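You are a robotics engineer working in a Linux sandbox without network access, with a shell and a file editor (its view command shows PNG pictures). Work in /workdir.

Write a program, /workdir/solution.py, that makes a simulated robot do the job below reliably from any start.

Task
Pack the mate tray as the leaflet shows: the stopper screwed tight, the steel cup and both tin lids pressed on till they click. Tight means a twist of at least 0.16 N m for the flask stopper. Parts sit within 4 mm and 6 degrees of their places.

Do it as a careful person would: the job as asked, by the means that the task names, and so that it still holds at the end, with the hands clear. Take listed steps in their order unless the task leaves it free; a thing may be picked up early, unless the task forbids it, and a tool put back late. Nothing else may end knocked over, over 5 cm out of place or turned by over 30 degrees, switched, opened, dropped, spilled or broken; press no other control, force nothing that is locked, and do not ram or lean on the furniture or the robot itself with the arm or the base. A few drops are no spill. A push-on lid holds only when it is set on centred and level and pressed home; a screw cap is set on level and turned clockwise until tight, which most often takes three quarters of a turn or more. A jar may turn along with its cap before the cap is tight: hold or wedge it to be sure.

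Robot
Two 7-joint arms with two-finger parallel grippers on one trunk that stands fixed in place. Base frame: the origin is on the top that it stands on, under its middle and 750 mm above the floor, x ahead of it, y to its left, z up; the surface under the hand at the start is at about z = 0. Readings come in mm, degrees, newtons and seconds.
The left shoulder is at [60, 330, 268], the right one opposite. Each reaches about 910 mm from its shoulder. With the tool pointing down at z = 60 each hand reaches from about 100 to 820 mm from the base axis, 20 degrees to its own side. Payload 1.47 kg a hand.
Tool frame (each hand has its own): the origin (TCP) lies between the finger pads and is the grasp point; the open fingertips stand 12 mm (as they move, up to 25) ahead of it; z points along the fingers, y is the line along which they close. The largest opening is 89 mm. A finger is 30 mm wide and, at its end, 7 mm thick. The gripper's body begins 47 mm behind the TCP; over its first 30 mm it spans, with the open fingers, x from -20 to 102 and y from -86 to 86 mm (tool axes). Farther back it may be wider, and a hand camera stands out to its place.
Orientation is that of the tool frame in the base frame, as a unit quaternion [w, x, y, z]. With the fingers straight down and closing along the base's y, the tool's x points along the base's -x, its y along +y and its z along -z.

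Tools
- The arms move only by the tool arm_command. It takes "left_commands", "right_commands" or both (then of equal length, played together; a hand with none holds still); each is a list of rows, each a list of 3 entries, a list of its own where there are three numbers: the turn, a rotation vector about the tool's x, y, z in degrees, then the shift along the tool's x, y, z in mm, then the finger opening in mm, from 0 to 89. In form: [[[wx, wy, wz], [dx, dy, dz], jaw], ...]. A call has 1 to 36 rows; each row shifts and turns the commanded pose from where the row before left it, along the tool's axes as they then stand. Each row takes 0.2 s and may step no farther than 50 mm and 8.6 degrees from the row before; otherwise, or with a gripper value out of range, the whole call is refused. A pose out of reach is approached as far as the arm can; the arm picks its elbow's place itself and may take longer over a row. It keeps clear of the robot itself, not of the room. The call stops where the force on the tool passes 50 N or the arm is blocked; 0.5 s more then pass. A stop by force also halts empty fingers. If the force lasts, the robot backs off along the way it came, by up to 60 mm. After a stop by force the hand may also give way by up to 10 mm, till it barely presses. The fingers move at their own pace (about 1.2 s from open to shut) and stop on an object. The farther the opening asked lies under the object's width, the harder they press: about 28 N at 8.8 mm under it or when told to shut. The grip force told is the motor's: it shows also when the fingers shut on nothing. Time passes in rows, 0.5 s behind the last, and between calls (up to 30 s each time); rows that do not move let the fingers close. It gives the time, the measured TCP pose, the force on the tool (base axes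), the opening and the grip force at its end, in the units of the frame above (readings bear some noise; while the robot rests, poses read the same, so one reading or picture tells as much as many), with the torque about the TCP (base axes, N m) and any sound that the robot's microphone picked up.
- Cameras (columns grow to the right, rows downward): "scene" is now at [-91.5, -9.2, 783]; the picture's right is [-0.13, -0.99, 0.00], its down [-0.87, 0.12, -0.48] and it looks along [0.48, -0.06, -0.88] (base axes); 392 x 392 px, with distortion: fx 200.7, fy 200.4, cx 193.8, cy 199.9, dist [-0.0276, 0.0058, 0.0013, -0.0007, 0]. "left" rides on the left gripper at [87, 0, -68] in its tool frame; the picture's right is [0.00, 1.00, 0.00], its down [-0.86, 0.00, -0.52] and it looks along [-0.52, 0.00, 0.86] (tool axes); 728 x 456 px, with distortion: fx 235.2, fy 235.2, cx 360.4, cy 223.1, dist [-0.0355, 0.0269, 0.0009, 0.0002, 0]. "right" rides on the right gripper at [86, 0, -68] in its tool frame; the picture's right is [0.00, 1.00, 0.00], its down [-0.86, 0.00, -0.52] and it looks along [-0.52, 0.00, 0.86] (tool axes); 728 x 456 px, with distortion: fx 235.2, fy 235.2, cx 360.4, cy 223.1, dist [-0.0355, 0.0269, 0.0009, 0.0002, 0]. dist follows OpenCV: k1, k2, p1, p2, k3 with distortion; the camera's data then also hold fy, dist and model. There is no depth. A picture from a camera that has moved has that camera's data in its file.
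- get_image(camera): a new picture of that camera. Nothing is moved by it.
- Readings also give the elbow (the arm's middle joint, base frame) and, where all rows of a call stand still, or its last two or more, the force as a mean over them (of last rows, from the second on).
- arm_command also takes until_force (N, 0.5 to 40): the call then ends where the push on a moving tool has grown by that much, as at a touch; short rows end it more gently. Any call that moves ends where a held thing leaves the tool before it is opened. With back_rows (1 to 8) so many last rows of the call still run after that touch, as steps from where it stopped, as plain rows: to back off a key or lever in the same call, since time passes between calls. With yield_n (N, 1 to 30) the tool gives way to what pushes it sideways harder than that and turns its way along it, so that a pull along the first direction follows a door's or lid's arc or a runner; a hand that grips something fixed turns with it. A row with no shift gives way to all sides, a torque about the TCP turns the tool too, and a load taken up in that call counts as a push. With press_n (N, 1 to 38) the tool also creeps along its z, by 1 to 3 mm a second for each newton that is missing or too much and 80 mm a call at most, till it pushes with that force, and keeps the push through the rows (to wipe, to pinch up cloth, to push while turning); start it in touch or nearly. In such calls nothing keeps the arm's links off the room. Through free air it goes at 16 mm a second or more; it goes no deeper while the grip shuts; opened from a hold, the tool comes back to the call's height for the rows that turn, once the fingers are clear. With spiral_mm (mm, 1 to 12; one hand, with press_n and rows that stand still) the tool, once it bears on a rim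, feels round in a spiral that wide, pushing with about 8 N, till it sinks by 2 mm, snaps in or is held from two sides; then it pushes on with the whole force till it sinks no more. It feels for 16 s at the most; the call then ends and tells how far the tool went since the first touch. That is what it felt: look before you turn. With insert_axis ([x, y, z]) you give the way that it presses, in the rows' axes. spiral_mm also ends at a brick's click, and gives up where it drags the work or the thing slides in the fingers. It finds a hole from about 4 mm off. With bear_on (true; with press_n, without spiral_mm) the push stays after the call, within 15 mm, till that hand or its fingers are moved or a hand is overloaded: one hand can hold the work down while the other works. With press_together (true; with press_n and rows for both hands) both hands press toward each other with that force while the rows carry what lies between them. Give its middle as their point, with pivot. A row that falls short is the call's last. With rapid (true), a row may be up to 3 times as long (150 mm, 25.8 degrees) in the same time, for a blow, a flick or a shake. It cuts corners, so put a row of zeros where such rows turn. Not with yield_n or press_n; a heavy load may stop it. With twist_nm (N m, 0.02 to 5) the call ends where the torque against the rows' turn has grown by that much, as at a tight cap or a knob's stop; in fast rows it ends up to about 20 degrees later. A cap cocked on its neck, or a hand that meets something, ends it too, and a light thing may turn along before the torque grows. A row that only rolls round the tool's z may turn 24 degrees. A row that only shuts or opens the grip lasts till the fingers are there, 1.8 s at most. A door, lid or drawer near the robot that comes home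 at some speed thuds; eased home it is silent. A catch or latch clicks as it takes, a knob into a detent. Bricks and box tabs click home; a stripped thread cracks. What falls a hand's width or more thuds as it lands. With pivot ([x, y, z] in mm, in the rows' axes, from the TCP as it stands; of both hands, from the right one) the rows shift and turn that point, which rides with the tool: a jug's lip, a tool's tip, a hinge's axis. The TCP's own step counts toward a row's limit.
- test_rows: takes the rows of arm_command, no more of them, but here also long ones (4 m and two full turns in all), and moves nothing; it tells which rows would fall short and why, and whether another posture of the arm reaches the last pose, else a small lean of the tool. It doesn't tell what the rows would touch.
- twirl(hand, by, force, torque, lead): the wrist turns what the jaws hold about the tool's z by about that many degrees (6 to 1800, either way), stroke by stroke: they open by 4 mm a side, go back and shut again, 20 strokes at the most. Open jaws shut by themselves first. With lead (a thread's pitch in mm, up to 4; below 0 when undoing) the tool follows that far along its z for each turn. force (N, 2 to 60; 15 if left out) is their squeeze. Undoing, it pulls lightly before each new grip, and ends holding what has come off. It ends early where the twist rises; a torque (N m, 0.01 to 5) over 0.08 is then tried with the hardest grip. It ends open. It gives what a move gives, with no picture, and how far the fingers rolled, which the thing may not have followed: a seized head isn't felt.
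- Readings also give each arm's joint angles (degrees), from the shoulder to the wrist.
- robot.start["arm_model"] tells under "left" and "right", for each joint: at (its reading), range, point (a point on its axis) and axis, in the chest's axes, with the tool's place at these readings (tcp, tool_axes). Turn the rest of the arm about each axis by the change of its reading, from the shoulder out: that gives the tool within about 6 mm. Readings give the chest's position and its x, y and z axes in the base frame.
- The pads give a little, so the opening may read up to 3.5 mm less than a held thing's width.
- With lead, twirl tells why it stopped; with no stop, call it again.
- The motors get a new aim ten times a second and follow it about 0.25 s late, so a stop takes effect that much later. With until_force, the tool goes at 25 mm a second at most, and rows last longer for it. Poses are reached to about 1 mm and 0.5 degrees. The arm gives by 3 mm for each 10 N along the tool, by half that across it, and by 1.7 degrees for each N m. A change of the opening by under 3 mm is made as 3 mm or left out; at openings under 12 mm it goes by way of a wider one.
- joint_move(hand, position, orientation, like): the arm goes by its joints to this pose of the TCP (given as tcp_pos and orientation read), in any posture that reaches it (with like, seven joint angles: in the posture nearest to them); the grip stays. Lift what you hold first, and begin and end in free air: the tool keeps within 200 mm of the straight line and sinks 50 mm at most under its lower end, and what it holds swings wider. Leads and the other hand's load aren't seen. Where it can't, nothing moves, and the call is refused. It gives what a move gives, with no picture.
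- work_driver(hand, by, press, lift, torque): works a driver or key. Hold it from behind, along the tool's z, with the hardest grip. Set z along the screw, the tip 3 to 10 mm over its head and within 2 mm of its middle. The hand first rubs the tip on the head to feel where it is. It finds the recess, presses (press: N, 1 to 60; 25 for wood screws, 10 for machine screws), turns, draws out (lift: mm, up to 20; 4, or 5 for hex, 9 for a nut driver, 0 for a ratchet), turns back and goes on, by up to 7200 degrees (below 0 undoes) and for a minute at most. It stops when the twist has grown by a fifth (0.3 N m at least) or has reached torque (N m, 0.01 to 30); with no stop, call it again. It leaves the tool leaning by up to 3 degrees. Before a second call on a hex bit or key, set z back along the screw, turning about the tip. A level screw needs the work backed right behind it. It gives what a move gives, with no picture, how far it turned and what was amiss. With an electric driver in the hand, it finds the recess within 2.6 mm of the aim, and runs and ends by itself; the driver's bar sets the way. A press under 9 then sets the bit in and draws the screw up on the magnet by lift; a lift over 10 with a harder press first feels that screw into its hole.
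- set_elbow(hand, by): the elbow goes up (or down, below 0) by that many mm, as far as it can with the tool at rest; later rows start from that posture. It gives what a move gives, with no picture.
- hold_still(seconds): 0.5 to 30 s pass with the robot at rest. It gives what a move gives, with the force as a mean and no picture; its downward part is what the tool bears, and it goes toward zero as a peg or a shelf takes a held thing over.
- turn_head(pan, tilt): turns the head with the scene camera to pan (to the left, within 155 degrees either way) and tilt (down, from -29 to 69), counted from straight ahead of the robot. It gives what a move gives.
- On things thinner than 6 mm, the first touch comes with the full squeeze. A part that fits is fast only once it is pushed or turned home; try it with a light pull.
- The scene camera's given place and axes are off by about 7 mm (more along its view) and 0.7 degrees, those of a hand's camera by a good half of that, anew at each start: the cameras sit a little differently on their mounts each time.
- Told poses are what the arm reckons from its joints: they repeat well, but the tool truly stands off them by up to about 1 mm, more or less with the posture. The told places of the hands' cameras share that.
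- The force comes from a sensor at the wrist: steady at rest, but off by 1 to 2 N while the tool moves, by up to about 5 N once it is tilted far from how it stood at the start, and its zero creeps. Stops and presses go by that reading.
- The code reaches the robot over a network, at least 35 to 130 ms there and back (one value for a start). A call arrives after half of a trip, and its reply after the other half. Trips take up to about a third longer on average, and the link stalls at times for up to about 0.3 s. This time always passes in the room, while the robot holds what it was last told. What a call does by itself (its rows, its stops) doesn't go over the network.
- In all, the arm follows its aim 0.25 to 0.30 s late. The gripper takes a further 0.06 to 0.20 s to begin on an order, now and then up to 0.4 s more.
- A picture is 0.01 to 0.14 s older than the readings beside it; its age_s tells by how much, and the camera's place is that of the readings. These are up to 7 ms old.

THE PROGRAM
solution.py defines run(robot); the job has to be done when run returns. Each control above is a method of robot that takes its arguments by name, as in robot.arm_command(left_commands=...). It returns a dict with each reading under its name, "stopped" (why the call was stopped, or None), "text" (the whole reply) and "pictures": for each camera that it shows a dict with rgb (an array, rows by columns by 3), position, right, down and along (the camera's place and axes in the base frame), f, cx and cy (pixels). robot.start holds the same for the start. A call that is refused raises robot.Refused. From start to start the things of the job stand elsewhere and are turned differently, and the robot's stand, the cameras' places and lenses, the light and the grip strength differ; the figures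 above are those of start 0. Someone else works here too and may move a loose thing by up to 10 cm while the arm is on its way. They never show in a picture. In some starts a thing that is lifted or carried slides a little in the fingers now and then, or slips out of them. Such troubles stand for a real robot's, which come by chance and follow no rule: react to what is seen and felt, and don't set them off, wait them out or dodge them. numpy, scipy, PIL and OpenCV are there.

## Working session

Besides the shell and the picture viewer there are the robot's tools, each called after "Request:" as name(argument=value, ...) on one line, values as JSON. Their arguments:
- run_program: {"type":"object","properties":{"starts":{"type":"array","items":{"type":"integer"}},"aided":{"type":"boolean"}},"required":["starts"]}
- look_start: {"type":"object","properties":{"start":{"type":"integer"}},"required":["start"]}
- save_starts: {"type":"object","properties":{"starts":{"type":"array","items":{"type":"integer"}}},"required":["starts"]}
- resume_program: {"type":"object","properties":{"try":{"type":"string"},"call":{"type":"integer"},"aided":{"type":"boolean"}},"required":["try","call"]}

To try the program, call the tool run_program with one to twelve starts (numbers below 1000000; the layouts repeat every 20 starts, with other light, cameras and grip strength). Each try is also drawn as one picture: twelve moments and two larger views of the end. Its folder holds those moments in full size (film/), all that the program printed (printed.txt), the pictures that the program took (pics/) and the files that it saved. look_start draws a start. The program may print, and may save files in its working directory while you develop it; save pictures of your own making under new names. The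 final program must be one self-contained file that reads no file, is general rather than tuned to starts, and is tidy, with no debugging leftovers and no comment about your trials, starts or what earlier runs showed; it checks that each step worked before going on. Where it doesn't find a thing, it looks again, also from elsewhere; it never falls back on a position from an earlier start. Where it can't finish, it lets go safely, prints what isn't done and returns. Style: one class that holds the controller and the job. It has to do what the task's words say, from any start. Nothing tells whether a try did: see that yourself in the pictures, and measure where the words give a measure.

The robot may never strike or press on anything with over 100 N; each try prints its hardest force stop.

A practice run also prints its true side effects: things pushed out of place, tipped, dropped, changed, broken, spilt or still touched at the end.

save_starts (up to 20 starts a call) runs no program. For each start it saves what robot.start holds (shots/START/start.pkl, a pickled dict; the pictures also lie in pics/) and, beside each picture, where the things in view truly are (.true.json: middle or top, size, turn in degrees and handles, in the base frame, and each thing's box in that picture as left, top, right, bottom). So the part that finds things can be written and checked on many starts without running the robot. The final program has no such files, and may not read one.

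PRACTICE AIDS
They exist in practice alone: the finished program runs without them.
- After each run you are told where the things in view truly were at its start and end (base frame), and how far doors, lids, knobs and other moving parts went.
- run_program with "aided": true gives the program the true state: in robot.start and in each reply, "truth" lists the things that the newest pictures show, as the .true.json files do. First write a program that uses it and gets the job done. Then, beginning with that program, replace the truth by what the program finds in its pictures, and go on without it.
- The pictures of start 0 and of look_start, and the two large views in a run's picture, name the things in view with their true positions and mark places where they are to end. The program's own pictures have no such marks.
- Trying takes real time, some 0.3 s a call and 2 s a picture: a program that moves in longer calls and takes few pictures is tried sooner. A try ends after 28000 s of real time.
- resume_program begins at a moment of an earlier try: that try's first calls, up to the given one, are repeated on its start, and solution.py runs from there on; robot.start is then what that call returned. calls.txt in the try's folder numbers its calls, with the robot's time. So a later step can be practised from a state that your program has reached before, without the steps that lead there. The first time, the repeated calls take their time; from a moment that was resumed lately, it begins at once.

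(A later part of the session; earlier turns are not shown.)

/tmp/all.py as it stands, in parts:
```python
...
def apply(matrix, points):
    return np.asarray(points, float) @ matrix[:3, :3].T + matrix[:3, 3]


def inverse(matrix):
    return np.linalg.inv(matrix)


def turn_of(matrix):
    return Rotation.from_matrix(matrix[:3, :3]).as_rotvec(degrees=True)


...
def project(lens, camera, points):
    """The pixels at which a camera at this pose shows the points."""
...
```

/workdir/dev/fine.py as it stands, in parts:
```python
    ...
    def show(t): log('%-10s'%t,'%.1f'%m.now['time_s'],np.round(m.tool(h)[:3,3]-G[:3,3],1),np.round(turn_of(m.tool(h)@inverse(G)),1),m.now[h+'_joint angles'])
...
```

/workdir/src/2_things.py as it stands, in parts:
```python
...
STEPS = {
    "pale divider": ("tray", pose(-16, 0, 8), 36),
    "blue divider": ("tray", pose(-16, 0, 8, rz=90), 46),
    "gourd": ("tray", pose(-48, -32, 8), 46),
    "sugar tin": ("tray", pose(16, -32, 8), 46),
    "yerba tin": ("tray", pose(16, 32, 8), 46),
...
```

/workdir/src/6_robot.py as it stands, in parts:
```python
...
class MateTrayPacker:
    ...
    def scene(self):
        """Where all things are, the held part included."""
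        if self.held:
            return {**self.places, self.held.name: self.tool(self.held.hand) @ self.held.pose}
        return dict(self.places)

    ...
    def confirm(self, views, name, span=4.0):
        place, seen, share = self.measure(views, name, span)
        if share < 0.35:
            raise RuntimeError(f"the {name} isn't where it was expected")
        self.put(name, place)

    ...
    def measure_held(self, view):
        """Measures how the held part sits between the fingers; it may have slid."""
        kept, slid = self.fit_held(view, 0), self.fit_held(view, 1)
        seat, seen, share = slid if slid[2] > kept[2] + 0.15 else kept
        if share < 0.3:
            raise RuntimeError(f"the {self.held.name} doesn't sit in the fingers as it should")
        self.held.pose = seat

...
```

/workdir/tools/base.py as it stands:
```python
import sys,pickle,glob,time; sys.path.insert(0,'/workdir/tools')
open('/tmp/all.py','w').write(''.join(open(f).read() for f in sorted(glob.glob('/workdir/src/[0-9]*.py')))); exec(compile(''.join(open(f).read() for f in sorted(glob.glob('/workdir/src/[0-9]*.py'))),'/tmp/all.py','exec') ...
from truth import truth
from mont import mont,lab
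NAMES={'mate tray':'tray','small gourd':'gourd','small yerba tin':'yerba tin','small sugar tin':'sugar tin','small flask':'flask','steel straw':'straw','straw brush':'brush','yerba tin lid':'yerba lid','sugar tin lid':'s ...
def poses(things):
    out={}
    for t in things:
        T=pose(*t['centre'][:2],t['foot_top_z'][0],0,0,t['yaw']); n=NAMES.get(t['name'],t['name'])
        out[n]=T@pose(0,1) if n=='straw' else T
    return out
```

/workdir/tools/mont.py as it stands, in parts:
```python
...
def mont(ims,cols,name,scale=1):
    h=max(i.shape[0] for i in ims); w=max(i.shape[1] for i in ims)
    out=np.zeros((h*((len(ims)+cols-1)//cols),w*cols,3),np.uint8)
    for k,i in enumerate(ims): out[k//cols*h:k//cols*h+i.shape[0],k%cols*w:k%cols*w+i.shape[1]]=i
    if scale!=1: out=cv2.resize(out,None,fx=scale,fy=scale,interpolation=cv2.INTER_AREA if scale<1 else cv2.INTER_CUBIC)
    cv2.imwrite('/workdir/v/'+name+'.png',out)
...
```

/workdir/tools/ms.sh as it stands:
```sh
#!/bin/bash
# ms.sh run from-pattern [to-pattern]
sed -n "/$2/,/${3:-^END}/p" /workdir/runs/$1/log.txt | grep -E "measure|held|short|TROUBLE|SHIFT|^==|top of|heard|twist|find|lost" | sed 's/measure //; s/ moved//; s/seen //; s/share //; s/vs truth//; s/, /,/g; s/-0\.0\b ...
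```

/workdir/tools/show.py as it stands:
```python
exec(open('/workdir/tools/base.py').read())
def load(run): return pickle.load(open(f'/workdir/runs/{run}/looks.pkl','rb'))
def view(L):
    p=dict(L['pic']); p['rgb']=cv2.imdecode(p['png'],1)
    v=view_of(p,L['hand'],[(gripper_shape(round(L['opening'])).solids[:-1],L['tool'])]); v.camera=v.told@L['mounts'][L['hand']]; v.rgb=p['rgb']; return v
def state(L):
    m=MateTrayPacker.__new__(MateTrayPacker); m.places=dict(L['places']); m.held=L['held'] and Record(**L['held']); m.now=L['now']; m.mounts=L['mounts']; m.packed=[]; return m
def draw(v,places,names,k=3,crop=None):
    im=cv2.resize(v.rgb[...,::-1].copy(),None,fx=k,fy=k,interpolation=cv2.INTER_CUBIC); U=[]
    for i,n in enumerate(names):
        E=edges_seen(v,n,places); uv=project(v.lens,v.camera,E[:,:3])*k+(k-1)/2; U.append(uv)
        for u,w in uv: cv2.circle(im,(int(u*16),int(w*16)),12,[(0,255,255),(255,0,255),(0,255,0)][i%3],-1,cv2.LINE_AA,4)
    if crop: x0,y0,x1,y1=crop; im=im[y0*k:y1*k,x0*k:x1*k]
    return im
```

Request:
run_program(starts=[32,33,34,35,36,37,38,39,41,42,43,46], aided=true)

```text
start 32: the program ran to its end; ended at 216 s after 130 calls; force stops 0; side effects: none; picture: runs/022_start32/film.png
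truly, at the start (base frame, mm): mate tray middle [367.0, 24.0, 22.0], turned 10.0 degrees; pale divider middle [293.0, 195.0, 29.0], turned -53.0 degrees; blue divider middle [325.0, 219.0, 29.0], turned -53.0 degrees; small gourd middle [466.0, 234.0, 38.0], turned -40.0 degrees; small yerba tin middle [426.0, -274.0, 44.0], turned -173.0 degrees; small sugar tin middle [320.0, -134.0, 44.0], turned 83.0 degrees; steel straw middle [453.0, -143.0, 86.0], turned -78.0 degrees; straw brush middle [466.0, -196.0, 70.0], turned -78.0 degrees; yerba tin lid middle [177.0, -167.0, 14.0], turned 149.0 degrees; sugar tin lid middle [281.0, -237.0, 14.0], turned -37.0 degrees; flask stopper middle [218.0, 80.0, 14.0], turned -153.0 degrees; steel cup middle [581.0, 297.0, 18.0], turned -118.0 degrees; leaflet middle [638.0, 10.0, 133.0], turned -88.0 degrees; cracker box middle [655.0, 530.0, 53.0], turned -83.0 degrees; drilled block middle [460.0, -169.0, 20.0], turned -78.0 degrees; divider stand middle [309.0, 207.0, 9.0], turned -53.0 degrees
truly, at the end (base frame, mm): mate tray middle [367.0, 24.0, 22.0], turned 10.0 degrees; pale divider middle [308.0, 206.0, 26.0], turned -53.0 degrees; blue divider middle [327.0, 220.0, 29.0], turned -53.0 degrees; small gourd middle [466.0, 234.0, 38.0], turned -40.0 degrees; small yerba tin middle [426.0, -274.0, 44.0], turned -173.0 degrees; small sugar tin middle [320.0, -134.0, 44.0], turned 83.0 degrees; small flask middle [210.0, 366.0, 76.0], turned -91.0 degrees; steel straw middle [453.0, -143.0, 86.0], turned -78.0 degrees; straw brush middle [466.0, -196.0, 70.0], turned -78.0 degrees; yerba tin lid middle [177.0, -167.0, 14.0], turned 149.0 degrees; sugar tin lid middle [281.0, -237.0, 14.0], turned -37.0 degrees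; flask stopper middle [218.0, 80.0, 14.0], turned -153.0 degrees; steel cup middle [581.0, 297.0, 18.0], turned -118.0 degrees; divider stand middle [309.0, 207.0, 9.0], turned -53.0 degrees; leaflet middle [638.0, 10.0, 133.0], turned -88.0 degrees; drilled block middle [460.0, -169.0, 20.0], turned -78.0 degrees
pale divider : the pale divider doesn't go into the tray
pale divider : the pale divider isn't where it was expected
ERR pale divider Exception('toppled pale divider')

start 33: the program ran to its end; ended at 545 s after 325 calls; force stops 0; side effects: none; picture: runs/022_start33/film.png
truly, at the start (base frame, mm): mate tray middle [338.0, -82.0, 22.0], turned -87.0 degrees; pale divider middle [246.0, 131.0, 29.0], turned -91.0 degrees; blue divider middle [286.0, 131.0, 29.0], turned -91.0 degrees; small gourd middle [374.0, 288.0, 38.0], turned 12.0 degrees; small yerba tin middle [479.0, -224.0, 44.0], turned 32.0 degrees; small sugar tin middle [507.0, -481.0, 44.0], turned 35.0 degrees; small flask middle [131.0, -121.0, 76.0], turned 143.0 degrees; steel straw middle [471.0, -305.0, 86.0], turned -92.0 degrees; straw brush middle [469.0, -359.0, 70.0], turned -92.0 degrees; yerba tin lid middle [392.0, -225.0, 14.0], turned -89.0 degrees; sugar tin lid middle [334.0, -385.0, 14.0], turned -76.0 degrees; flask stopper middle [237.0, -225.0, 14.0], turned 23.0 degrees; steel cup middle [541.0, 254.0, 18.0], turned -88.0 degrees; divider stand middle [266.0, 131.0, 9.0], turned -91.0 degrees; drilled block middle [471.0, -332.0, 20.0], turned -92.0 degrees; cracker box middle [655.0, 380.0, 53.0], turned -83.0 degrees
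truly, at the end (base frame, mm): mate tray middle [338.0, -82.0, 22.0], turned -87.0 degrees; pale divider middle [337.0, -67.0, 31.0], turned -87.0 degrees; blue divider middle [337.0, -67.0, 31.0], turned 3.0 degrees; small gourd middle [302.0, -39.0, 46.0], turned 18.0 degrees; small yerba tin middle [415.0, -263.0, 29.0], turned -69.0 degrees; small sugar tin middle [307.0, -101.0, 52.0], turned 92.0 degrees; small flask middle [131.0, -121.0, 76.0], turned 143.0 degrees; steel straw middle [471.0, -305.0, 86.0], turned -92.0 degrees; straw brush middle [470.0, -359.0, 70.0], turned -92.0 degrees; yerba tin lid middle [354.0, -199.0, 14.0], turned -94.0 degrees; sugar tin lid middle [334.0, -385.0, 14.0], turned -76.0 degrees; flask stopper middle [237.0, -225.0, 14.0], turned 23.0 degrees; steel cup middle [541.0, 254.0, 18.0], turned -88.0 degrees; drilled block middle [471.0, -332.0, 20.0], turned -92.0 degrees; leaflet middle [649.0, -75.0, 133.0], turned -90.0 degrees
blue divider : the blue divider doesn't go into the tray
yerba tin : the right hand fell short: stopped in row 5 (right hand): the held thing left the tool; the commanded pose is now the measured one
ERR yerba tin Exception('toppled yerba tin')

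start 34: the program ran to its end; ended at 864 s after 486 calls; force stops 0; side effects: none; picture: runs/022_start34/film.png
truly, at the start (base frame, mm): mate tray middle [432.0, 118.0, 22.0], turned 89.0 degrees; pale divider middle [181.0, 83.0, 29.0], turned -92.0 degrees; blue divider middle [221.0, 82.0, 29.0], turned -92.0 degrees; small gourd middle [204.0, 351.0, 38.0], turned -149.0 degrees; small yerba tin middle [323.0, -215.0, 44.0], turned 61.0 degrees; small sugar tin middle [294.0, -461.0, 44.0], turned -71.0 degrees; small flask middle [344.0, 258.0, 76.0], turned -100.0 degrees; steel straw middle [460.0, -234.0, 86.0], turned -75.0 degrees; straw brush middle [476.0, -286.0, 70.0], turned -75.0 degrees; yerba tin lid middle [271.0, -343.0, 14.0], turned -167.0 degrees; sugar tin lid middle [228.0, -119.0, 14.0], turned -44.0 degrees; flask stopper middle [249.0, 189.0, 14.0], turned 7.0 degrees; steel cup middle [339.0, -31.0, 18.0], turned 16.0 degrees; leaflet middle [633.0, -33.0, 133.0], turned -93.0 degrees; drilled block middle [468.0, -260.0, 20.0], turned -75.0 degrees; divider stand middle [201.0, 82.0, 9.0], turned -92.0 degrees
truly, at the end (base frame, mm): mate tray middle [432.0, 118.0, 22.0], turned 89.0 degrees; pale divider middle [432.0, 102.0, 31.0], turned -90.0 degrees; blue divider middle [432.0, 103.0, 31.0], turned -1.0 degrees; small gourd middle [462.0, 71.0, 46.0], turned 165.0 degrees; small yerba tin middle [401.0, 135.0, 52.0], turned 90.0 degrees; small flask middle [399.0, 72.0, 84.0], turned -102.0 degrees; steel straw middle [466.0, 190.0, 88.0], turned 89.0 degrees; straw brush middle [402.0, 192.0, 72.0], turned 74.0 degrees; yerba tin lid middle [401.0, 135.0, 100.0], turned -107.0 degrees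; sugar tin lid middle [465.0, 133.0, 100.0], turned -43.0 degrees; steel cup middle [399.0, 72.0, 163.0], turned 14.0 degrees

start 35: the program ran to its end; ended at 681 s after 387 calls; force stops 0; side effects: none; picture: runs/022_start35/film.png
truly, at the start (base frame, mm): mate tray middle [353.0, 16.0, 22.0], turned -72.0 degrees; pale divider middle [165.0, 175.0, 29.0], turned -93.0 degrees; blue divider middle [205.0, 173.0, 29.0], turned -93.0 degrees; small gourd middle [307.0, 393.0, 38.0], turned 3.0 degrees; small yerba tin middle [171.0, -79.0, 44.0], turned 50.0 degrees; small sugar tin middle [275.0, -144.0, 44.0], turned 173.0 degrees; small flask middle [513.0, 391.0, 76.0], turned 56.0 degrees; steel straw middle [397.0, -190.0, 86.0], turned -88.0 degrees; straw brush middle [399.0, -244.0, 70.0], turned -88.0 degrees; yerba tin lid middle [171.0, -255.0, 14.0], turned -127.0 degrees; sugar tin lid middle [394.0, -336.0, 14.0], turned 129.0 degrees; flask stopper middle [101.0, 35.0, 14.0], turned 180.0 degrees; steel cup middle [321.0, 237.0, 18.0], turned 52.0 degrees; leaflet middle [597.0, 69.0, 133.0], turned -85.0 degrees; drilled block middle [399.0, -217.0, 20.0], turned -88.0 degrees; divider stand middle [185.0, 174.0, 9.0], turned -93.0 degrees
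truly, at the end (base frame, mm): mate tray middle [353.0, 16.0, 22.0], turned -72.0 degrees; blue divider middle [348.0, 31.0, 31.0], turned -162.0 degrees; small gourd middle [309.0, 52.0, 46.0], turned 74.0 degrees; small yerba tin middle [388.0, 10.0, 52.0], turned 109.0 degrees; small sugar tin middle [327.0, -10.0, 52.0], turned 110.0 degrees; small flask middle [513.0, 391.0, 76.0], turned 56.0 degrees; steel straw middle [397.0, -190.0, 86.0], turned -88.0 degrees; straw brush middle [399.0, -244.0, 70.0], turned -88.0 degrees; yerba tin lid middle [171.0, -255.0, 14.0], turned -127.0 degrees; sugar tin lid middle [327.0, -10.0, 100.0], turned 124.0 degrees; flask stopper middle [101.0, 35.0, 14.0], turned 180.0 degrees; steel cup middle [321.0, 237.0, 18.0], turned 52.0 degrees
blue divider : the blue divider doesn't go into the tray
blue divider : the blue divider doesn't go into the tray
yerba lid : the left hand fell short: None
yerba lid : the left hand fell short: None
yerba lid : joint_move was refused: it found no way there; nothing moved
yerba lid : joint_move was refused: it found no way there; nothing moved

start 36: the program ran to its end; ended at 898 s after 521 calls; force stops 0; side effects: none; picture: runs/022_start36/film.png
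truly, at the start (base frame, mm): mate tray middle [297.0, 11.0, 22.0], turned 99.0 degrees; pale divider middle [174.0, 252.0, 29.0], turned -122.0 degrees; blue divider middle [208.0, 231.0, 29.0], turned -122.0 degrees; small gourd middle [94.0, 102.0, 38.0], turned -29.0 degrees; small yerba tin middle [148.0, -103.0, 44.0], turned 4.0 degrees; small sugar tin middle [226.0, -267.0, 44.0], turned 107.0 degrees; small flask middle [395.0, 282.0, 76.0], turned -127.0 degrees; steel straw middle [374.0, -244.0, 86.0], turned -53.0 degrees; straw brush middle [408.0, -287.0, 70.0], turned -53.0 degrees; yerba tin lid middle [512.0, -351.0, 14.0], turned 148.0 degrees; sugar tin lid middle [405.0, -154.0, 14.0], turned -132.0 degrees; flask stopper middle [433.0, 134.0, 14.0], turned -157.0 degrees; steel cup middle [281.0, 455.0, 18.0], turned 70.0 degrees; cracker box middle [605.0, 480.0, 53.0], turned -83.0 degrees; leaflet middle [592.0, -12.0, 133.0], turned -88.0 degrees; drilled block middle [391.0, -265.0, 20.0], turned -53.0 degrees
truly, at the end (base frame, mm): mate tray middle [297.0, 11.0, 22.0], turned 99.0 degrees; pale divider middle [300.0, -5.0, 31.0], turned -81.0 degrees; blue divider middle [299.0, -5.0, 31.0], turned -171.0 degrees; small gourd middle [335.0, -33.0, 46.0], turned -35.0 degrees; small yerba tin middle [263.0, 22.0, 52.0], turned -81.0 degrees; small sugar tin middle [326.0, 32.0, 52.0], turned 100.0 degrees; small flask middle [273.0, -41.0, 84.0], turned -124.0 degrees; steel straw middle [318.0, 88.0, 88.0], turned 99.0 degrees; straw brush middle [254.0, 78.0, 72.0], turned 85.0 degrees; yerba tin lid middle [263.0, 22.0, 100.0], turned 175.0 degrees; sugar tin lid middle [326.0, 32.0, 100.0], turned -138.0 degrees; steel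 cup middle [273.0, -41.0, 163.0], turned 69.0 degrees
pale divider : the right hand fell short: None
yerba lid : the yerba lid isn't where it was expected

start 37: the program ran to its end; ended at 185 s after 114 calls; force stops 0; side effects: none; picture: runs/022_start37/film.png
truly, at the start (base frame, mm): mate tray middle [239.0, -189.0, 22.0], turned -25.0 degrees; pale divider middle [363.0, 107.0, 29.0], turned -86.0 degrees; blue divider middle [403.0, 110.0, 29.0], turned -86.0 degrees; small gourd middle [107.0, 121.0, 38.0], turned 60.0 degrees; small sugar tin middle [296.0, -547.0, 44.0], turned 130.0 degrees; small flask middle [112.0, -27.0, 76.0], turned 11.0 degrees; steel straw middle [391.0, -339.0, 86.0], turned -72.0 degrees; straw brush middle [409.0, -390.0, 70.0], turned -72.0 degrees; yerba tin lid middle [271.0, -384.0, 14.0], turned -51.0 degrees; sugar tin lid middle [556.0, -514.0, 14.0], turned -164.0 degrees; flask stopper middle [460.0, -112.0, 14.0], turned 104.0 degrees; steel cup middle [532.0, 188.0, 18.0], turned 77.0 degrees; drilled block middle [400.0, -365.0, 20.0], turned -72.0 degrees; leaflet middle [632.0, -157.0, 133.0], turned -87.0 degrees; divider stand middle [383.0, 109.0, 9.0], turned -86.0 degrees; cracker box middle [655.0, 330.0, 53.0], turned -83.0 degrees
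truly, at the end (base frame, mm): mate tray middle [239.0, -189.0, 22.0], turned -25.0 degrees; pale divider middle [365.0, 111.0, 29.0], turned -86.0 degrees; blue divider middle [403.0, 110.0, 29.0], turned -86.0 degrees; small gourd middle [107.0, 121.0, 38.0], turned 60.0 degrees; small yerba tin middle [152.0, -430.0, 44.0], turned 120.0 degrees; small sugar tin middle [296.0, -547.0, 44.0], turned 130.0 degrees; small flask middle [112.0, -27.0, 76.0], turned 11.0 degrees; steel straw middle [391.0, -339.0, 86.0], turned -72.0 degrees; straw brush middle [409.0, -390.0, 70.0], turned -72.0 degrees; yerba tin lid middle [271.0, -384.0, 14.0], turned -51.0 degrees; sugar tin lid middle [556.0, -514.0, 14.0], turned -164.0 degrees; flask stopper middle [460.0, -112.0, 14.0], turned 104.0 degrees; steel cup middle [532.0, 188.0, 18.0], turned 77.0 degrees
pale divider : the pale divider can't be put in as it is held
pale divider : the pale divider can't be put in as it is held
pale divider : the pale divider can't be put in as it is held
pale divider : the pale divider can't be put in as it is held

start 38: the program ran to its end; ended at 995 s after 575 calls; force stops 0; side effects: none; picture: runs/022_start38/film.png
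truly, at the start (base frame, mm): mate tray middle [179.0, -59.0, 22.0], turned 85.0 degrees; pale divider middle [227.0, 150.0, 29.0], turned -96.0 degrees; blue divider middle [266.0, 146.0, 29.0], turned -96.0 degrees; small gourd middle [405.0, 278.0, 38.0], turned -155.0 degrees; small yerba tin middle [191.0, -370.0, 44.0], turned -174.0 degrees; small sugar tin middle [348.0, -293.0, 44.0], turned 121.0 degrees; small flask middle [591.0, 223.0, 76.0], turned -140.0 degrees; steel straw middle [434.0, -234.0, 86.0], turned -75.0 degrees; straw brush middle [448.0, -286.0, 70.0], turned -75.0 degrees; yerba tin lid middle [431.0, -463.0, 14.0], turned 75.0 degrees; sugar tin lid middle [199.0, -263.0, 14.0], turned 94.0 degrees; flask stopper middle [338.0, 17.0, 14.0], turned 44.0 degrees; steel cup middle [403.0, -99.0, 18.0], turned 75.0 degrees; drilled block middle [442.0, -260.0, 20.0], turned -75.0 degrees; divider stand middle [246.0, 148.0, 9.0], turned -96.0 degrees; leaflet middle [610.0, -74.0, 133.0], turned -93.0 degrees
truly, at the end (base frame, mm): mate tray middle [179.0, -59.0, 22.0], turned 85.0 degrees; pale divider middle [177.0, -75.0, 31.0], turned -95.0 degrees; blue divider middle [177.0, -75.0, 31.0], turned -5.0 degrees; small gourd middle [206.0, -108.0, 46.0], turned -156.0 degrees; small yerba tin middle [148.0, -41.0, 52.0], turned 88.0 degrees; small sugar tin middle [213.0, -46.0, 52.0], turned 86.0 degrees; small flask middle [143.0, -103.0, 84.0], turned -135.0 degrees; steel straw middle [217.0, 10.0, 88.0], turned 74.0 degrees; straw brush middle [153.0, 16.0, 72.0], turned 70.0 degrees; yerba tin lid middle [148.0, -41.0, 100.0], turned 103.0 degrees; sugar tin lid middle [213.0, -46.0, 100.0], turned 103.0 degrees; steel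 cup middle [143.0, -103.0, 163.0], turned 69.0 degrees
blue divider : the blue divider doesn't go into the tray
cup : the cup isn't where it was expected

start 39: the program ran to its end; ended at 277 s after 164 calls; force stops 0; side effects: mate upper is still touched; picture: runs/022_start39/film.png
truly, at the start (base frame, mm): mate tray middle [349.0, -53.0, 22.0], turned 78.0 degrees; pale divider middle [242.0, 297.0, 29.0], turned -89.0 degrees; blue divider middle [282.0, 297.0, 29.0], turned -89.0 degrees; small gourd middle [541.0, 441.0, 38.0], turned 123.0 degrees; small yerba tin middle [177.0, 100.0, 44.0], turned -167.0 degrees; small sugar tin middle [295.0, -214.0, 44.0], turned -19.0 degrees; small flask middle [355.0, 248.0, 76.0], turned -39.0 degrees; steel straw middle [453.0, -230.0, 86.0], turned -88.0 degrees; straw brush middle [456.0, -284.0, 70.0], turned -88.0 degrees; yerba tin lid middle [90.0, -118.0, 14.0], turned 82.0 degrees; sugar tin lid middle [278.0, 105.0, 14.0], turned 144.0 degrees; flask stopper middle [476.0, 323.0, 14.0], turned -55.0 degrees; steel cup middle [81.0, 85.0, 18.0], turned 101.0 degrees; leaflet middle [598.0, 28.0, 133.0], turned -90.0 degrees; divider stand middle [262.0, 297.0, 9.0], turned -89.0 degrees; drilled block middle [455.0, -257.0, 20.0], turned -88.0 degrees
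truly, at the end (base frame, mm): mate tray middle [348.0, -53.0, 22.0], turned 78.0 degrees; pale divider middle [345.0, -68.0, 31.0], turned -102.0 degrees; blue divider middle [281.0, 297.0, 223.0], turned -89.0 degrees; small gourd middle [541.0, 441.0, 38.0], turned 123.0 degrees; small yerba tin middle [177.0, 100.0, 44.0], turned -167.0 degrees; small sugar tin middle [295.0, -214.0, 44.0], turned -19.0 degrees; small flask middle [355.0, 248.0, 76.0], turned -39.0 degrees; steel straw middle [453.0, -230.0, 86.0], turned -88.0 degrees; straw brush middle [456.0, -284.0, 70.0], turned -88.0 degrees; yerba tin lid middle [90.0, -118.0, 14.0], turned 82.0 degrees; sugar tin lid middle [278.0, 105.0, 14.0], turned 144.0 degrees; flask stopper middle [476.0, 323.0, 14.0], turned -55.0 degrees; steel cup middle [81.0, 85.0, 18.0], turned 101.0 degrees; divider stand middle [262.0, 297.0, 9.0], turned -89.0 degrees
blue divider : the blue divider doesn't go into the tray
blue divider : the blue divider can't be put in as it is held
blue divider : the blue divider can't be put in as it is held
blue divider : the blue divider can't be put in as it is held
ERR blue divider RuntimeError("the blue divider can't be put in as it is held")

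start 41: the program ran to its end; ended at 269 s after 176 calls; force stops 0; side effects: mate lower is still touched; picture: runs/022_start41/film.png
truly, at the start (base frame, mm): mate tray middle [292.0, -85.0, 22.0], turned 175.0 degrees; pale divider middle [281.0, 93.0, 29.0], turned -64.0 degrees; blue divider middle [317.0, 111.0, 29.0], turned -64.0 degrees; small gourd middle [533.0, 199.0, 38.0], turned 34.0 degrees; small yerba tin middle [352.0, -502.0, 44.0], turned 80.0 degrees; small sugar tin middle [620.0, -346.0, 44.0], turned 45.0 degrees; small flask middle [317.0, 217.0, 76.0], turned -2.0 degrees; steel straw middle [357.0, -329.0, 86.0], turned -87.0 degrees; straw brush middle [361.0, -383.0, 70.0], turned -87.0 degrees; yerba tin lid middle [252.0, -312.0, 14.0], turned 174.0 degrees; sugar tin lid middle [159.0, -245.0, 14.0], turned 122.0 degrees; flask stopper middle [486.0, -162.0, 14.0], turned -158.0 degrees; steel cup middle [328.0, 341.0, 18.0], turned 136.0 degrees; leaflet middle [640.0, -68.0, 133.0], turned -91.0 degrees; divider stand middle [299.0, 102.0, 9.0], turned -64.0 degrees; drilled block middle [360.0, -356.0, 20.0], turned -87.0 degrees
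truly, at the end (base frame, mm): mate tray middle [292.0, -85.0, 22.0], turned 175.0 degrees; pale divider middle [275.0, 91.0, 206.0], turned -64.0 degrees; blue divider middle [314.0, 109.0, 29.0], turned -65.0 degrees; small gourd middle [533.0, 199.0, 38.0], turned 34.0 degrees; small yerba tin middle [352.0, -502.0, 44.0], turned 80.0 degrees; small flask middle [317.0, 217.0, 76.0], turned -2.0 degrees; steel straw middle [357.0, -329.0, 86.0], turned -87.0 degrees; straw brush middle [361.0, -383.0, 70.0], turned -87.0 degrees; yerba tin lid middle [252.0, -312.0, 14.0], turned 174.0 degrees; sugar tin lid middle [159.0, -245.0, 14.0], turned 122.0 degrees; flask stopper middle [486.0, -162.0, 14.0], turned -158.0 degrees; steel cup middle [328.0, 341.0, 18.0], turned 136.0 degrees; divider stand middle [296.0, 101.0, 9.0], turned -65.0 degrees; leaflet middle [640.0, -68.0, 133.0], turned -91.0 degrees
pale divider : the pale divider doesn't go into the tray
pale divider : the pale divider doesn't go into the tray
pale divider : the right hand fell short: None
pale divider : the right hand fell short: None
ERR pale divider RuntimeError('the right hand fell short: None')

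start 42: the program ran to its end; ended at 235 s after 136 calls; force stops 0; side effects: none; picture: runs/022_start42/film.png
truly, at the start (base frame, mm): mate tray middle [348.0, -82.0, 22.0], turned -91.0 degrees; pale divider middle [343.0, 210.0, 29.0], turned -97.0 degrees; blue divider middle [383.0, 205.0, 29.0], turned -97.0 degrees; small gourd middle [486.0, 78.0, 38.0], turned -116.0 degrees; small yerba tin middle [465.0, -233.0, 44.0], turned 1.0 degrees; small sugar tin middle [184.0, -148.0, 44.0], turned -102.0 degrees; small flask middle [383.0, 81.0, 76.0], turned -75.0 degrees; steel straw middle [354.0, -282.0, 86.0], turned -73.0 degrees; straw brush middle [371.0, -333.0, 70.0], turned -73.0 degrees; yerba tin lid middle [223.0, -289.0, 14.0], turned 174.0 degrees; sugar tin lid middle [483.0, -468.0, 14.0], turned 80.0 degrees; flask stopper middle [202.0, -7.0, 14.0], turned -60.0 degrees; steel cup middle [337.0, 334.0, 18.0], turned -112.0 degrees; leaflet middle [638.0, -86.0, 133.0], turned -90.0 degrees; drilled block middle [363.0, -307.0, 20.0], turned -73.0 degrees; divider stand middle [363.0, 207.0, 9.0], turned -97.0 degrees
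truly, at the end (base frame, mm): mate tray middle [348.0, -82.0, 22.0], turned -91.0 degrees; pale divider middle [362.0, 207.0, 26.0], turned -97.0 degrees; blue divider middle [385.0, 205.0, 29.0], turned -97.0 degrees; small gourd middle [486.0, 78.0, 38.0], turned -116.0 degrees; small yerba tin middle [465.0, -233.0, 44.0], turned 1.0 degrees; small sugar tin middle [184.0, -148.0, 44.0], turned -102.0 degrees; small flask middle [383.0, 81.0, 76.0], turned -75.0 degrees; steel straw middle [354.0, -282.0, 86.0], turned -73.0 degrees; straw brush middle [371.0, -333.0, 70.0], turned -73.0 degrees; yerba tin lid middle [223.0, -289.0, 14.0], turned 174.0 degrees; sugar tin lid middle [483.0, -468.0, 14.0], turned 80.0 degrees; flask stopper middle [202.0, -7.0, 14.0], turned -60.0 degrees; steel cup middle [337.0, 334.0, 18.0], turned -112.0 degrees; divider stand middle [363.0, 207.0, 9.0], turned -97.0 degrees; cracker box middle [655.0, 430.0, 53.0], turned -83.0 degrees; leaflet middle [638.0, -86.0, 133.0], turned -90.0 degrees
pale divider : the pale divider doesn't go into the tray
pale divider : the pale divider isn't where it was expected
ERR pale divider Exception('toppled pale divider')

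start 43: the program ran to its end; ended at 1294 s after 803 calls; force stops 0; side effects: none; picture: runs/022_start43/film.png
truly, at the start (base frame, mm): mate tray middle [274.0, -240.0, 22.0], turned 168.0 degrees; pale divider middle [238.0, 29.0, 29.0], turned -67.0 degrees; blue divider middle [275.0, 45.0, 29.0], turned -67.0 degrees; small gourd middle [139.0, 60.0, 38.0], turned 138.0 degrees; small yerba tin middle [470.0, -164.0, 44.0], turned 28.0 degrees; small sugar tin middle [165.0, -412.0, 44.0], turned 13.0 degrees; small flask middle [391.0, 152.0, 76.0], turned -127.0 degrees; steel straw middle [418.0, -447.0, 86.0], turned -77.0 degrees; straw brush middle [431.0, -499.0, 70.0], turned -77.0 degrees; yerba tin lid middle [353.0, -86.0, 14.0], turned 96.0 degrees; sugar tin lid middle [466.0, -268.0, 14.0], turned -117.0 degrees; flask stopper middle [443.0, -51.0, 14.0], turned 0.0 degrees; steel cup middle [310.0, 254.0, 18.0], turned 153.0 degrees; divider stand middle [257.0, 37.0, 9.0], turned -67.0 degrees; cracker box middle [655.0, 330.0, 53.0], turned -83.0 degrees; leaflet middle [639.0, -150.0, 133.0], turned -90.0 degrees
truly, at the end (base frame, mm): mate tray middle [275.0, -240.0, 22.0], turned 168.0 degrees; pale divider middle [291.0, -244.0, 31.0], turned -12.0 degrees; blue divider middle [291.0, -243.0, 31.0], turned -102.0 degrees; small gourd middle [328.0, -219.0, 46.0], turned 139.0 degrees; small yerba tin middle [253.0, -268.0, 52.0], turned -11.0 degrees; small sugar tin middle [266.0, -206.0, 52.0], turned 170.0 degrees; small flask middle [315.0, -282.0, 84.0], turned -127.0 degrees; steel straw middle [211.0, -194.0, 88.0], turned 170.0 degrees; straw brush middle [197.0, -257.0, 72.0], turned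 38.0 degrees; yerba tin lid middle [253.0, -268.0, 100.0], turned 79.0 degrees; sugar tin lid middle [266.0, -206.0, 100.0], turned -115.0 degrees; flask stopper middle [315.0, -282.0, 161.0], turned -173.0 degrees; steel cup middle [315.0, -282.0, 163.0], turned 153.0 degrees
pale divider : the pale divider doesn't go into the tray
blue divider : the blue divider doesn't go into the tray
straw : the straw doesn't go into the tray

start 46: the program ran to its end; ended at 281 s after 165 calls; force stops 0; side effects: none; picture: runs/022_start46/film.png
truly, at the start (base frame, mm): mate tray middle [317.0, -234.0, 22.0], turned -96.0 degrees; pale divider middle [88.0, 35.0, 29.0], turned -103.0 degrees; blue divider middle [128.0, 26.0, 29.0], turned -103.0 degrees; small gourd middle [388.0, 159.0, 38.0], turned 50.0 degrees; small yerba tin middle [461.0, -503.0, 44.0], turned -93.0 degrees; small sugar tin middle [261.0, -388.0, 44.0], turned 90.0 degrees; small flask middle [260.0, -83.0, 76.0], turned -150.0 degrees; steel straw middle [405.0, -376.0, 86.0], turned -72.0 degrees; straw brush middle [423.0, -428.0, 70.0], turned -72.0 degrees; yerba tin lid middle [323.0, -556.0, 14.0], turned 146.0 degrees; flask stopper middle [162.0, -182.0, 14.0], turned -128.0 degrees; steel cup middle [350.0, 33.0, 18.0], turned 58.0 degrees; drilled block middle [414.0, -402.0, 20.0], turned -72.0 degrees; leaflet middle [583.0, -137.0, 133.0], turned -91.0 degrees
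truly, at the end (base frame, mm): mate tray middle [317.0, -234.0, 22.0], turned -96.0 degrees; pale divider middle [319.0, -218.0, 31.0], turned -96.0 degrees; blue divider middle [110.0, 31.0, 19.0], turned -102.0 degrees; small yerba tin middle [461.0, -503.0, 44.0], turned -93.0 degrees; small sugar tin middle [261.0, -388.0, 44.0], turned 90.0 degrees; small flask middle [260.0, -83.0, 76.0], turned -150.0 degrees; steel straw middle [405.0, -376.0, 86.0], turned -72.0 degrees; straw brush middle [423.0, -428.0, 70.0], turned -72.0 degrees; yerba tin lid middle [323.0, -556.0, 14.0], turned 146.0 degrees; sugar tin lid middle [210.0, -486.0, 14.0], turned -172.0 degrees; flask stopper middle [162.0, -182.0, 14.0], turned -128.0 degrees; steel cup middle [350.0, 33.0, 18.0], turned 58.0 degrees; divider stand middle [110.0, 30.0, 9.0], turned -103.0 degrees
blue divider : the blue divider doesn't go into the tray
blue divider : joint_move was refused: it found no way there; nothing moved
ERR blue divider Exception('toppled blue divider')
```

```bash
cd /workdir && for s in 32 33 35 38 39 41 42 43 46; do echo "--- $s"; W=125 tools/ms.sh 022_start$s "== pale" "== gourd" | grep -v -E "held1" | awk '/^==/{n=0} {n++; if(n<=18) print}' | grep -B12 -m1 TROUBLE | head -14; done
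```

```text
--- 32
== pale divider 78.8
  pale divider look 16 [0,0.2,0,0,0,-0.1] 427 0.83  ([1.1,-0.5,0],0)
  pale divider look 17 [0,-0.2,0,0,0,0.1] 161 0.93  ([0.9,-0.6,0],0)
  pale divider look 18 [0,-0.1,0,0,0,-0.1] 155 0.83  ([0.8,-0.7,0],0)
  pale divider look 19 [0,-0.3,0,0,0,0] 148 0.82  ([0.6,-0.8,0],0)
  held0 pale divider look 20 [0,0,0,0.9,0,0.2] 91 0.77  [-0.7 -1.4 -0.1]
  tray look 20 [0.1,0.1,0,0,0,-0.1] 397 0.89  ([0.7,-0.5,0],0)
  held0 pale divider look 21 [0,-0.3,0,0.2,0,0] 90 0.76  [-1.3 -1.6 -0. ]
  tray look 21 [-0.3,0.2,0,0,0,0] 305 0.90  ([0.4,-0.3,0],0)
  short by 34.2 pale divider False [0.01,-0.03,0]
  short by 35.2 pale divider False [0.01,-0.04,-0.01]
  short by 33.6 pale divider False [0.05,-0.02,0.02]
TROUBLE pale divider the pale divider doesn't go into the tray
--- 33
== blue divider 154.9
  blue divider look 25 [0.8,-0.6,0,0,0,-0.2] 428 0.94  ([-0.5,-1.6,0],0)
  blue divider look 26 [0,0.7,0,0,0,-0.2] 161 0.99  ([0.2,-1.6,0],0)
  blue divider look 27 [0,0.2,0,0,0,0.1] 155 0.95  ([0.4,-1.6,0],0)
  blue divider look 28 [0,0.3,0,0,0,0] 146 0.90  ([0.8,-1.6,0],0)
  held0 blue divider look 29 [0,2.1,0,0,0,-0.1] 71 0.75  [-1.7 -2.  -0.1]
  tray look 29 [0.8,-0.5,0,0,0,-0.1] 389 0.91  ([0.6,-1.3,0],0)
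  held0 blue divider look 30 [0,0,0,0,0,-0.1] 71 0.85  [-1.6 -2.1  0.2]
  tray look 30 [0.3,0.4,0,0,0,0.1] 328 0.93  ([1.0,-1.5,0],0)
  short by 35.7 blue divider False [-0.03,0.04,0.01]
  short by 36.0 blue divider False [0.03,-0.03,0.02]
  short by 35.8 blue divider False [0.02,0,0.03]
TROUBLE blue divider the blue divider doesn't go into the tray
--- 35
== blue divider 155.2
  blue divider look 25 [1.3,0.2,0,0,0,-0.1] 428 0.90  ([0.3,-0.9,0],0)
  blue divider look 26 [0,0,0,0,0,-0.1] 161 0.98  ([0.3,-0.9,0],0)
  blue divider look 27 [0,0.4,0,0,0,0] 155 0.94  ([0.7,-0.9,0],0)
  blue divider look 28 [0,0.2,0,0,0,0] 146 0.88  ([0.9,-0.9,0],0)
  held0 blue divider look 29 [0,1.8,0,0,0,-0.3] 72 0.81  [-0.7 -1.6 -0.5]
  tray look 29 [0.4,-0.6,0,0,0,-0.1] 390 0.95  ([0,-1.6,0],0)
  held0 blue divider look 30 [0,-0.2,0,0,0,-0.2] 71 0.85  [-0.4 -2.2 -0.5]
  tray look 30 [0.1,0.1,0,0,0,0] 339 0.98  ([0.1,-1.6,0],0)
  short by 33.3 blue divider False [-0.04,0.01,0.03]
  short by 33.1 blue divider False [0,0.02,-0.01]
  short by 33.3 blue divider False [-0.07,0.01,0.03]
TROUBLE blue divider the blue divider doesn't go into the tray
--- 38
== blue divider 147.6
  blue divider look 25 [-0.1,0.2,0,0,0,0] 432 0.81  ([0.4,0,0],0)
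  blue divider look 26 [0,0.1,0,0,0,0] 161 0.89  ([0.5,0,0],0)
  blue divider look 27 [0,-0.2,0,0,0,0] 158 0.92  ([0.3,0,0],0)
  blue divider look 28 [0,-0.3,0,0,0,0] 151 0.89  ([0,0,0],0)
  held0 blue divider look 29 [0,-0.1,0,0.6,0,0.3] 72 0.83  [-0.   0.1  0.3]
  tray look 29 [-0.3,-0.5,0,0,0,0.1] 389 0.98  ([0,0.6,0],0)
  held0 blue divider look 30 [0,0,0,0.1,0,0.1] 72 0.76  [-0.6  0.1  0.8]
  tray look 30 [0.4,-0.1,0,0,0,0] 327 0.98  ([0.2,0.9,0],0)
  short by 33.9 blue divider False [-0.03,0.04,-0.01]
  short by 35.4 blue divider False [-0.01,-0.01,0.02]
  short by 33.2 blue divider False [-0.02,0.02,-0.01]
TROUBLE blue divider the blue divider doesn't go into the tray
--- 39
== blue divider 177.7
  blue divider look 25 [0.3,0,0,0,0,0.1] 412 0.91  ([-0.4,1.4,0],0)
  blue divider look 26 [0,0.3,0,0,0,-0.2] 163 0.96  ([-0.1,1.4,0],0)
  blue divider look 27 [0,0.3,0,0,0,0.1] 160 0.94  ([0.2,1.4,0],0)
  blue divider look 28 [0,0.2,0,0,0,0.1] 145 0.81  ([0.4,1.4,0],0)
  held0 blue divider look 29 [0,-0.8,0,0.3,0,0.2] 71 0.77  [ 1.7  0.7 -0.4]
  tray look 29 [0.6,1.2,0,0,0,0] 391 0.84  ([-0.4,1.3,0],0)
  held0 blue divider look 30 [0,0.5,0,0,0,0.3] 72 0.72  [ 1.5  0.4 -0.2]
  tray look 30 [-0.6,0,0,0,0,-0.1] 327 0.83  ([-0.5,0.6,0],0)
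  short by 32.4 blue divider False [0,0.06,-0.03]
  short by 35.1 blue divider False [-0.03,0.13,-0.03]
  short by 30.8 blue divider False [0.01,0.01,-0.02]
TROUBLE blue divider the blue divider doesn't go into the tray
--- 41
== pale divider 76.4
  pale divider look 16 [-0.3,0.1,0,0,0,0] 428 0.86  ([1.1,1.1,0],0)
  pale divider look 17 [0,0,0,0,0,0.2] 158 0.89  ([1.0,1.0,0],0)
  pale divider look 18 [0,-0.5,0,0,0,-0.1] 149 0.87  ([0.6,0.8,0],0)
  pale divider look 19 [0,-0.3,0,0,0,0] 141 0.84  ([0.3,0.7,0],0)
  held0 pale divider look 20 [0,-0.4,0,0.1,0,0.3] 91 0.66  [-0.4 -0.1  0.2]
  tray look 20 [0,-0.5,0,0,0,0] 396 0.86  ([1.2,0.4,0],0)
  held0 pale divider look 21 [0,0,0,0.1,0,0.1] 90 0.76  [-0.2  1.   0.3]
  tray look 21 [0.4,0.3,0,0,0,-0.1] 305 0.85  ([0.9,0.2,0],0)
  short by 32.9 pale divider False [-0.04,0,0.01]
  short by 33.8 pale divider False [0.02,0.01,-0.02]
  short by 33.7 pale divider False [-0.08,-0.08,-0.02]
TROUBLE pale divider the pale divider doesn't go into the tray
--- 42
== pale divider 83.8
  pale divider look 16 [0.5,-0.1,0,0,0,-0.1] 428 0.86  ([-0.5,-0.2,0],0)
  pale divider look 17 [0,0.2,0,0,0,0] 161 0.96  ([-0.3,-0.2,0],0)
  pale divider look 18 [0,0.2,0,0,0,0] 159 0.93  ([-0.1,-0.2,0],0)
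  pale divider look 19 [0,-0.1,0,0,0,0] 154 0.81  ([-0.2,-0.2,0],0)
  held0 pale divider look 20 [0,-0.3,0,0.1,0,-0.1] 112 0.54  [-0.5  0.3 -0.4]
  tray look 20 [0.2,0,0,0,0,0.1] 398 0.94  ([-0.6,0.1,0],0)
  held0 pale divider look 21 [0,0.2,0,-0.6,0,-0.5] 92 0.80  [ 0.5 -0.3  0.1]
  tray look 21 [0.3,0,0,0,0,0] 308 0.93  ([-0.6,-0.2,0],0)
  short by 32.8 pale divider False [0.08,-0.04,0.07]
  short by 32.2 pale divider False [0,-0.05,0.02]
  short by 36.2 pale divider False [0.01,0,-0.02]
TROUBLE pale divider the pale divider doesn't go into the tray
--- 43
== pale divider 81.9
  pale divider look 16 [0.1,0,0,0,0,0] 430 0.89  ([1.2,-0.1,0],0)
  pale divider look 17 [0,-0.1,0,0,0,-0.3] 156 0.96  ([1.1,-0.1,0],0)
  pale divider look 18 [0,0,0,0,0,0.1] 149 0.77  ([1.1,-0.1,0],0)
  pale divider look 19 [0,0.1,0,0,0,0.1] 143 0.78  ([1.2,-0.1,0],0)
  held0 pale divider look 20 [0,0.9,0,0.2,0,0] 90 0.69  [-0.9 -1.1 -0. ]
  tray look 20 [0.1,0.1,0,0,0,0] 389 0.91  ([1.2,-0.1,0],0)
  held0 pale divider look 21 [0,-0.1,0,0,0,0] 91 0.57  [-0.1 -1.   0.6]
  tray look 21 [-0.3,0.2,0,0,0,-0.1] 308 0.85  ([1.4,-0.4,0],0)
  short by 34.9 pale divider False [0.06,0,0]
  short by 34.7 pale divider False [0.08,-0.03,0.01]
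  short by 35.7 pale divider False [0.08,0.03,0]
TROUBLE pale divider the pale divider doesn't go into the tray
--- 46
== blue divider 157.6
  blue divider look 24 [0.2,1.5,0,0,0,0] 423 0.91  ([0.3,0.1,0],0)
  blue divider look 25 [0,0,0,0,0,0] 163 0.93  ([0.4,0.1,0],0)
  blue divider look 26 [0,0.1,0,0,0,0] 158 0.94  ([0.4,0.1,0],0)
  blue divider look 27 [0,0.3,0,0,0,0] 152 0.86  ([0.7,0,0],0)
  held0 blue divider look 28 [0,0.3,0,-0.2,0,-0.1] 70 0.70  [0.2 0.1 0.3]
  tray look 28 [-0.1,0.1,0,0,0,-0.1] 389 0.97  ([1.1,-0.3,0],0)
  held0 blue divider look 29 [0,-0.2,0,0.4,0,0.5] 70 0.76  [-0.   0.6  0.4]
  tray look 29 [0.2,0.1,0,0,0,0] 336 0.95  ([1.1,-0.5,0],0)
  short by 33.4 blue divider False [0.05,-0.09,-0.01]
  short by 33.6 blue divider False [0.05,-0.07,-0.01]
  short by 34.3 blue divider False [0,-0.09,0]
TROUBLE blue divider the blue divider doesn't go into the tray
```

```bash
cd /workdir && cat > /tmp/a.py <<'E'
exec(open('/workdir/tools/show.py').read())
ims=[]
for run,i in (('022_start38',30),('022_start42',21),('022_start46',29),('022_start41',21),('022_start34',21),('022_start33',21)):
    L=load(run)[i]; v=view(L); n=L['held']['name']; m=state(L)
    m.measure_held(v); m.confirm([v],'tray'); places=m.scene()
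    c=project(v.lens,v.camera,apply(L['tool'],[(55,0,50)]))[0].astype(int)
    x0=int(np.clip(c[0]-40,0,728-80)); y0=int(np.clip(c[1]-45,0,456-90))
    rel=inverse(places['tray']@STEPS[n][1])@places[n]; print(run,n,np.round(rel[:3,3],1),np.round(turn_of(rel),1))
    ims.append(lab(draw(v,places,[n,'tray'],6,(x0,y0,x0+80,y0+90)),run))
mont(ims,3,'a')
E
python /tmp/a.py; grep -A14 "tray look 30" runs/022_start38/log.txt | cut -c1-190
```

```text
022_start38 blue divider [ 0.5 -0.  56.8] [ 0.2  0.2 -0. ]
022_start42 pale divider [-1.9  0.6 47.1] [0.6 0.1 0.4]
022_start46 blue divider [-0.   1.2 57.4] [  0.2  -1.1 179.2]
022_start41 pale divider [-0.  -0.3 47.3] [ 1.000e-01 -3.000e-01 -1.798e+02]
022_start34 pale divider [ 0.1 -0.  47.5] [   0.     0.3 -179.9]
022_start33 pale divider [ 0.9  0.4 46.8] [-0.  -0.1  0.1]
  measure tray look 30 moved [0.4, -0.1, -0.0, 0.0, 0.0, -0.0] seen 327 share 0.98 vs truth ([0.2, 0.9, -0.0], 0)
   #118 196.3 joint l   [155.4, -71.9, 111.2] F [0.0, 0.0, -0.6] Tz -0.01 o 4.0   [73, 0, 4, 138, 0, 42, -107]
   #119 199.7 arm_c l 31 {'until_force': 3} [154.6, -72.4, 94.6] F [0.2, 0.1, -0.4] Tz -0.01 o 4.0 stopped in row 14 (left hand): touch  
  short by 33.9 blue divider False [-0.03, 0.04, -0.01]
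   #120 200.8 arm_c l 2  [154.5, -71.6, 111.5] F [0.0, 0.0, -0.5] Tz 0.0 o 4.0   
   #121 201.6 joint l   [154.5, -71.7, 111.2] F [0.1, 0.1, -0.4] Tz 0.01 o 4.0   [73, 0, 4, 138, 0, 42, -107]
   #122 204.9 arm_c l 31 {'until_force': 3} [154.6, -71.7, 96.1] F [-0.3, 0.3, 0.4] Tz 0.02 o 4.0 stopped in row 14 (left hand): touch  
  short by 35.4 blue divider False [-0.01, -0.01, 0.02]
   #123 206.0 arm_c l 2  [154.6, -71.2, 111.9] F [0.3, 0.0, -0.4] Tz 0.0 o 4.0   
   #124 206.8 joint l   [154.6, -73.2, 111.3] F [0.1, 0.1, -0.5] Tz 0.0 o 4.0   [72, 0, 5, 138, 0, 42, -107]
   #125 210.3 arm_c l 31 {'until_force': 3} [154.5, -72.8, 93.9] F [0.1, 0.3, -0.5] Tz -0.01 o 4.0 stopped in row 15 (left hand): touch  
  short by 33.2 blue divider False [-0.02, 0.02, -0.01]
   #126 211.3 arm_c l 2  [154.5, -72.7, 111.2] F [-0.1, -0.1, -0.8] Tz -0.01 o 4.0   
TROUBLE blue divider the blue divider doesn't go into the tray
   #127 212.2 joint l   [154.5, -72.9, 111.1] F [-0.1, -0.1, -0.6] Tz -0.01 o 4.0   [72, 0, 5, 138, 0, 42, -107]
```

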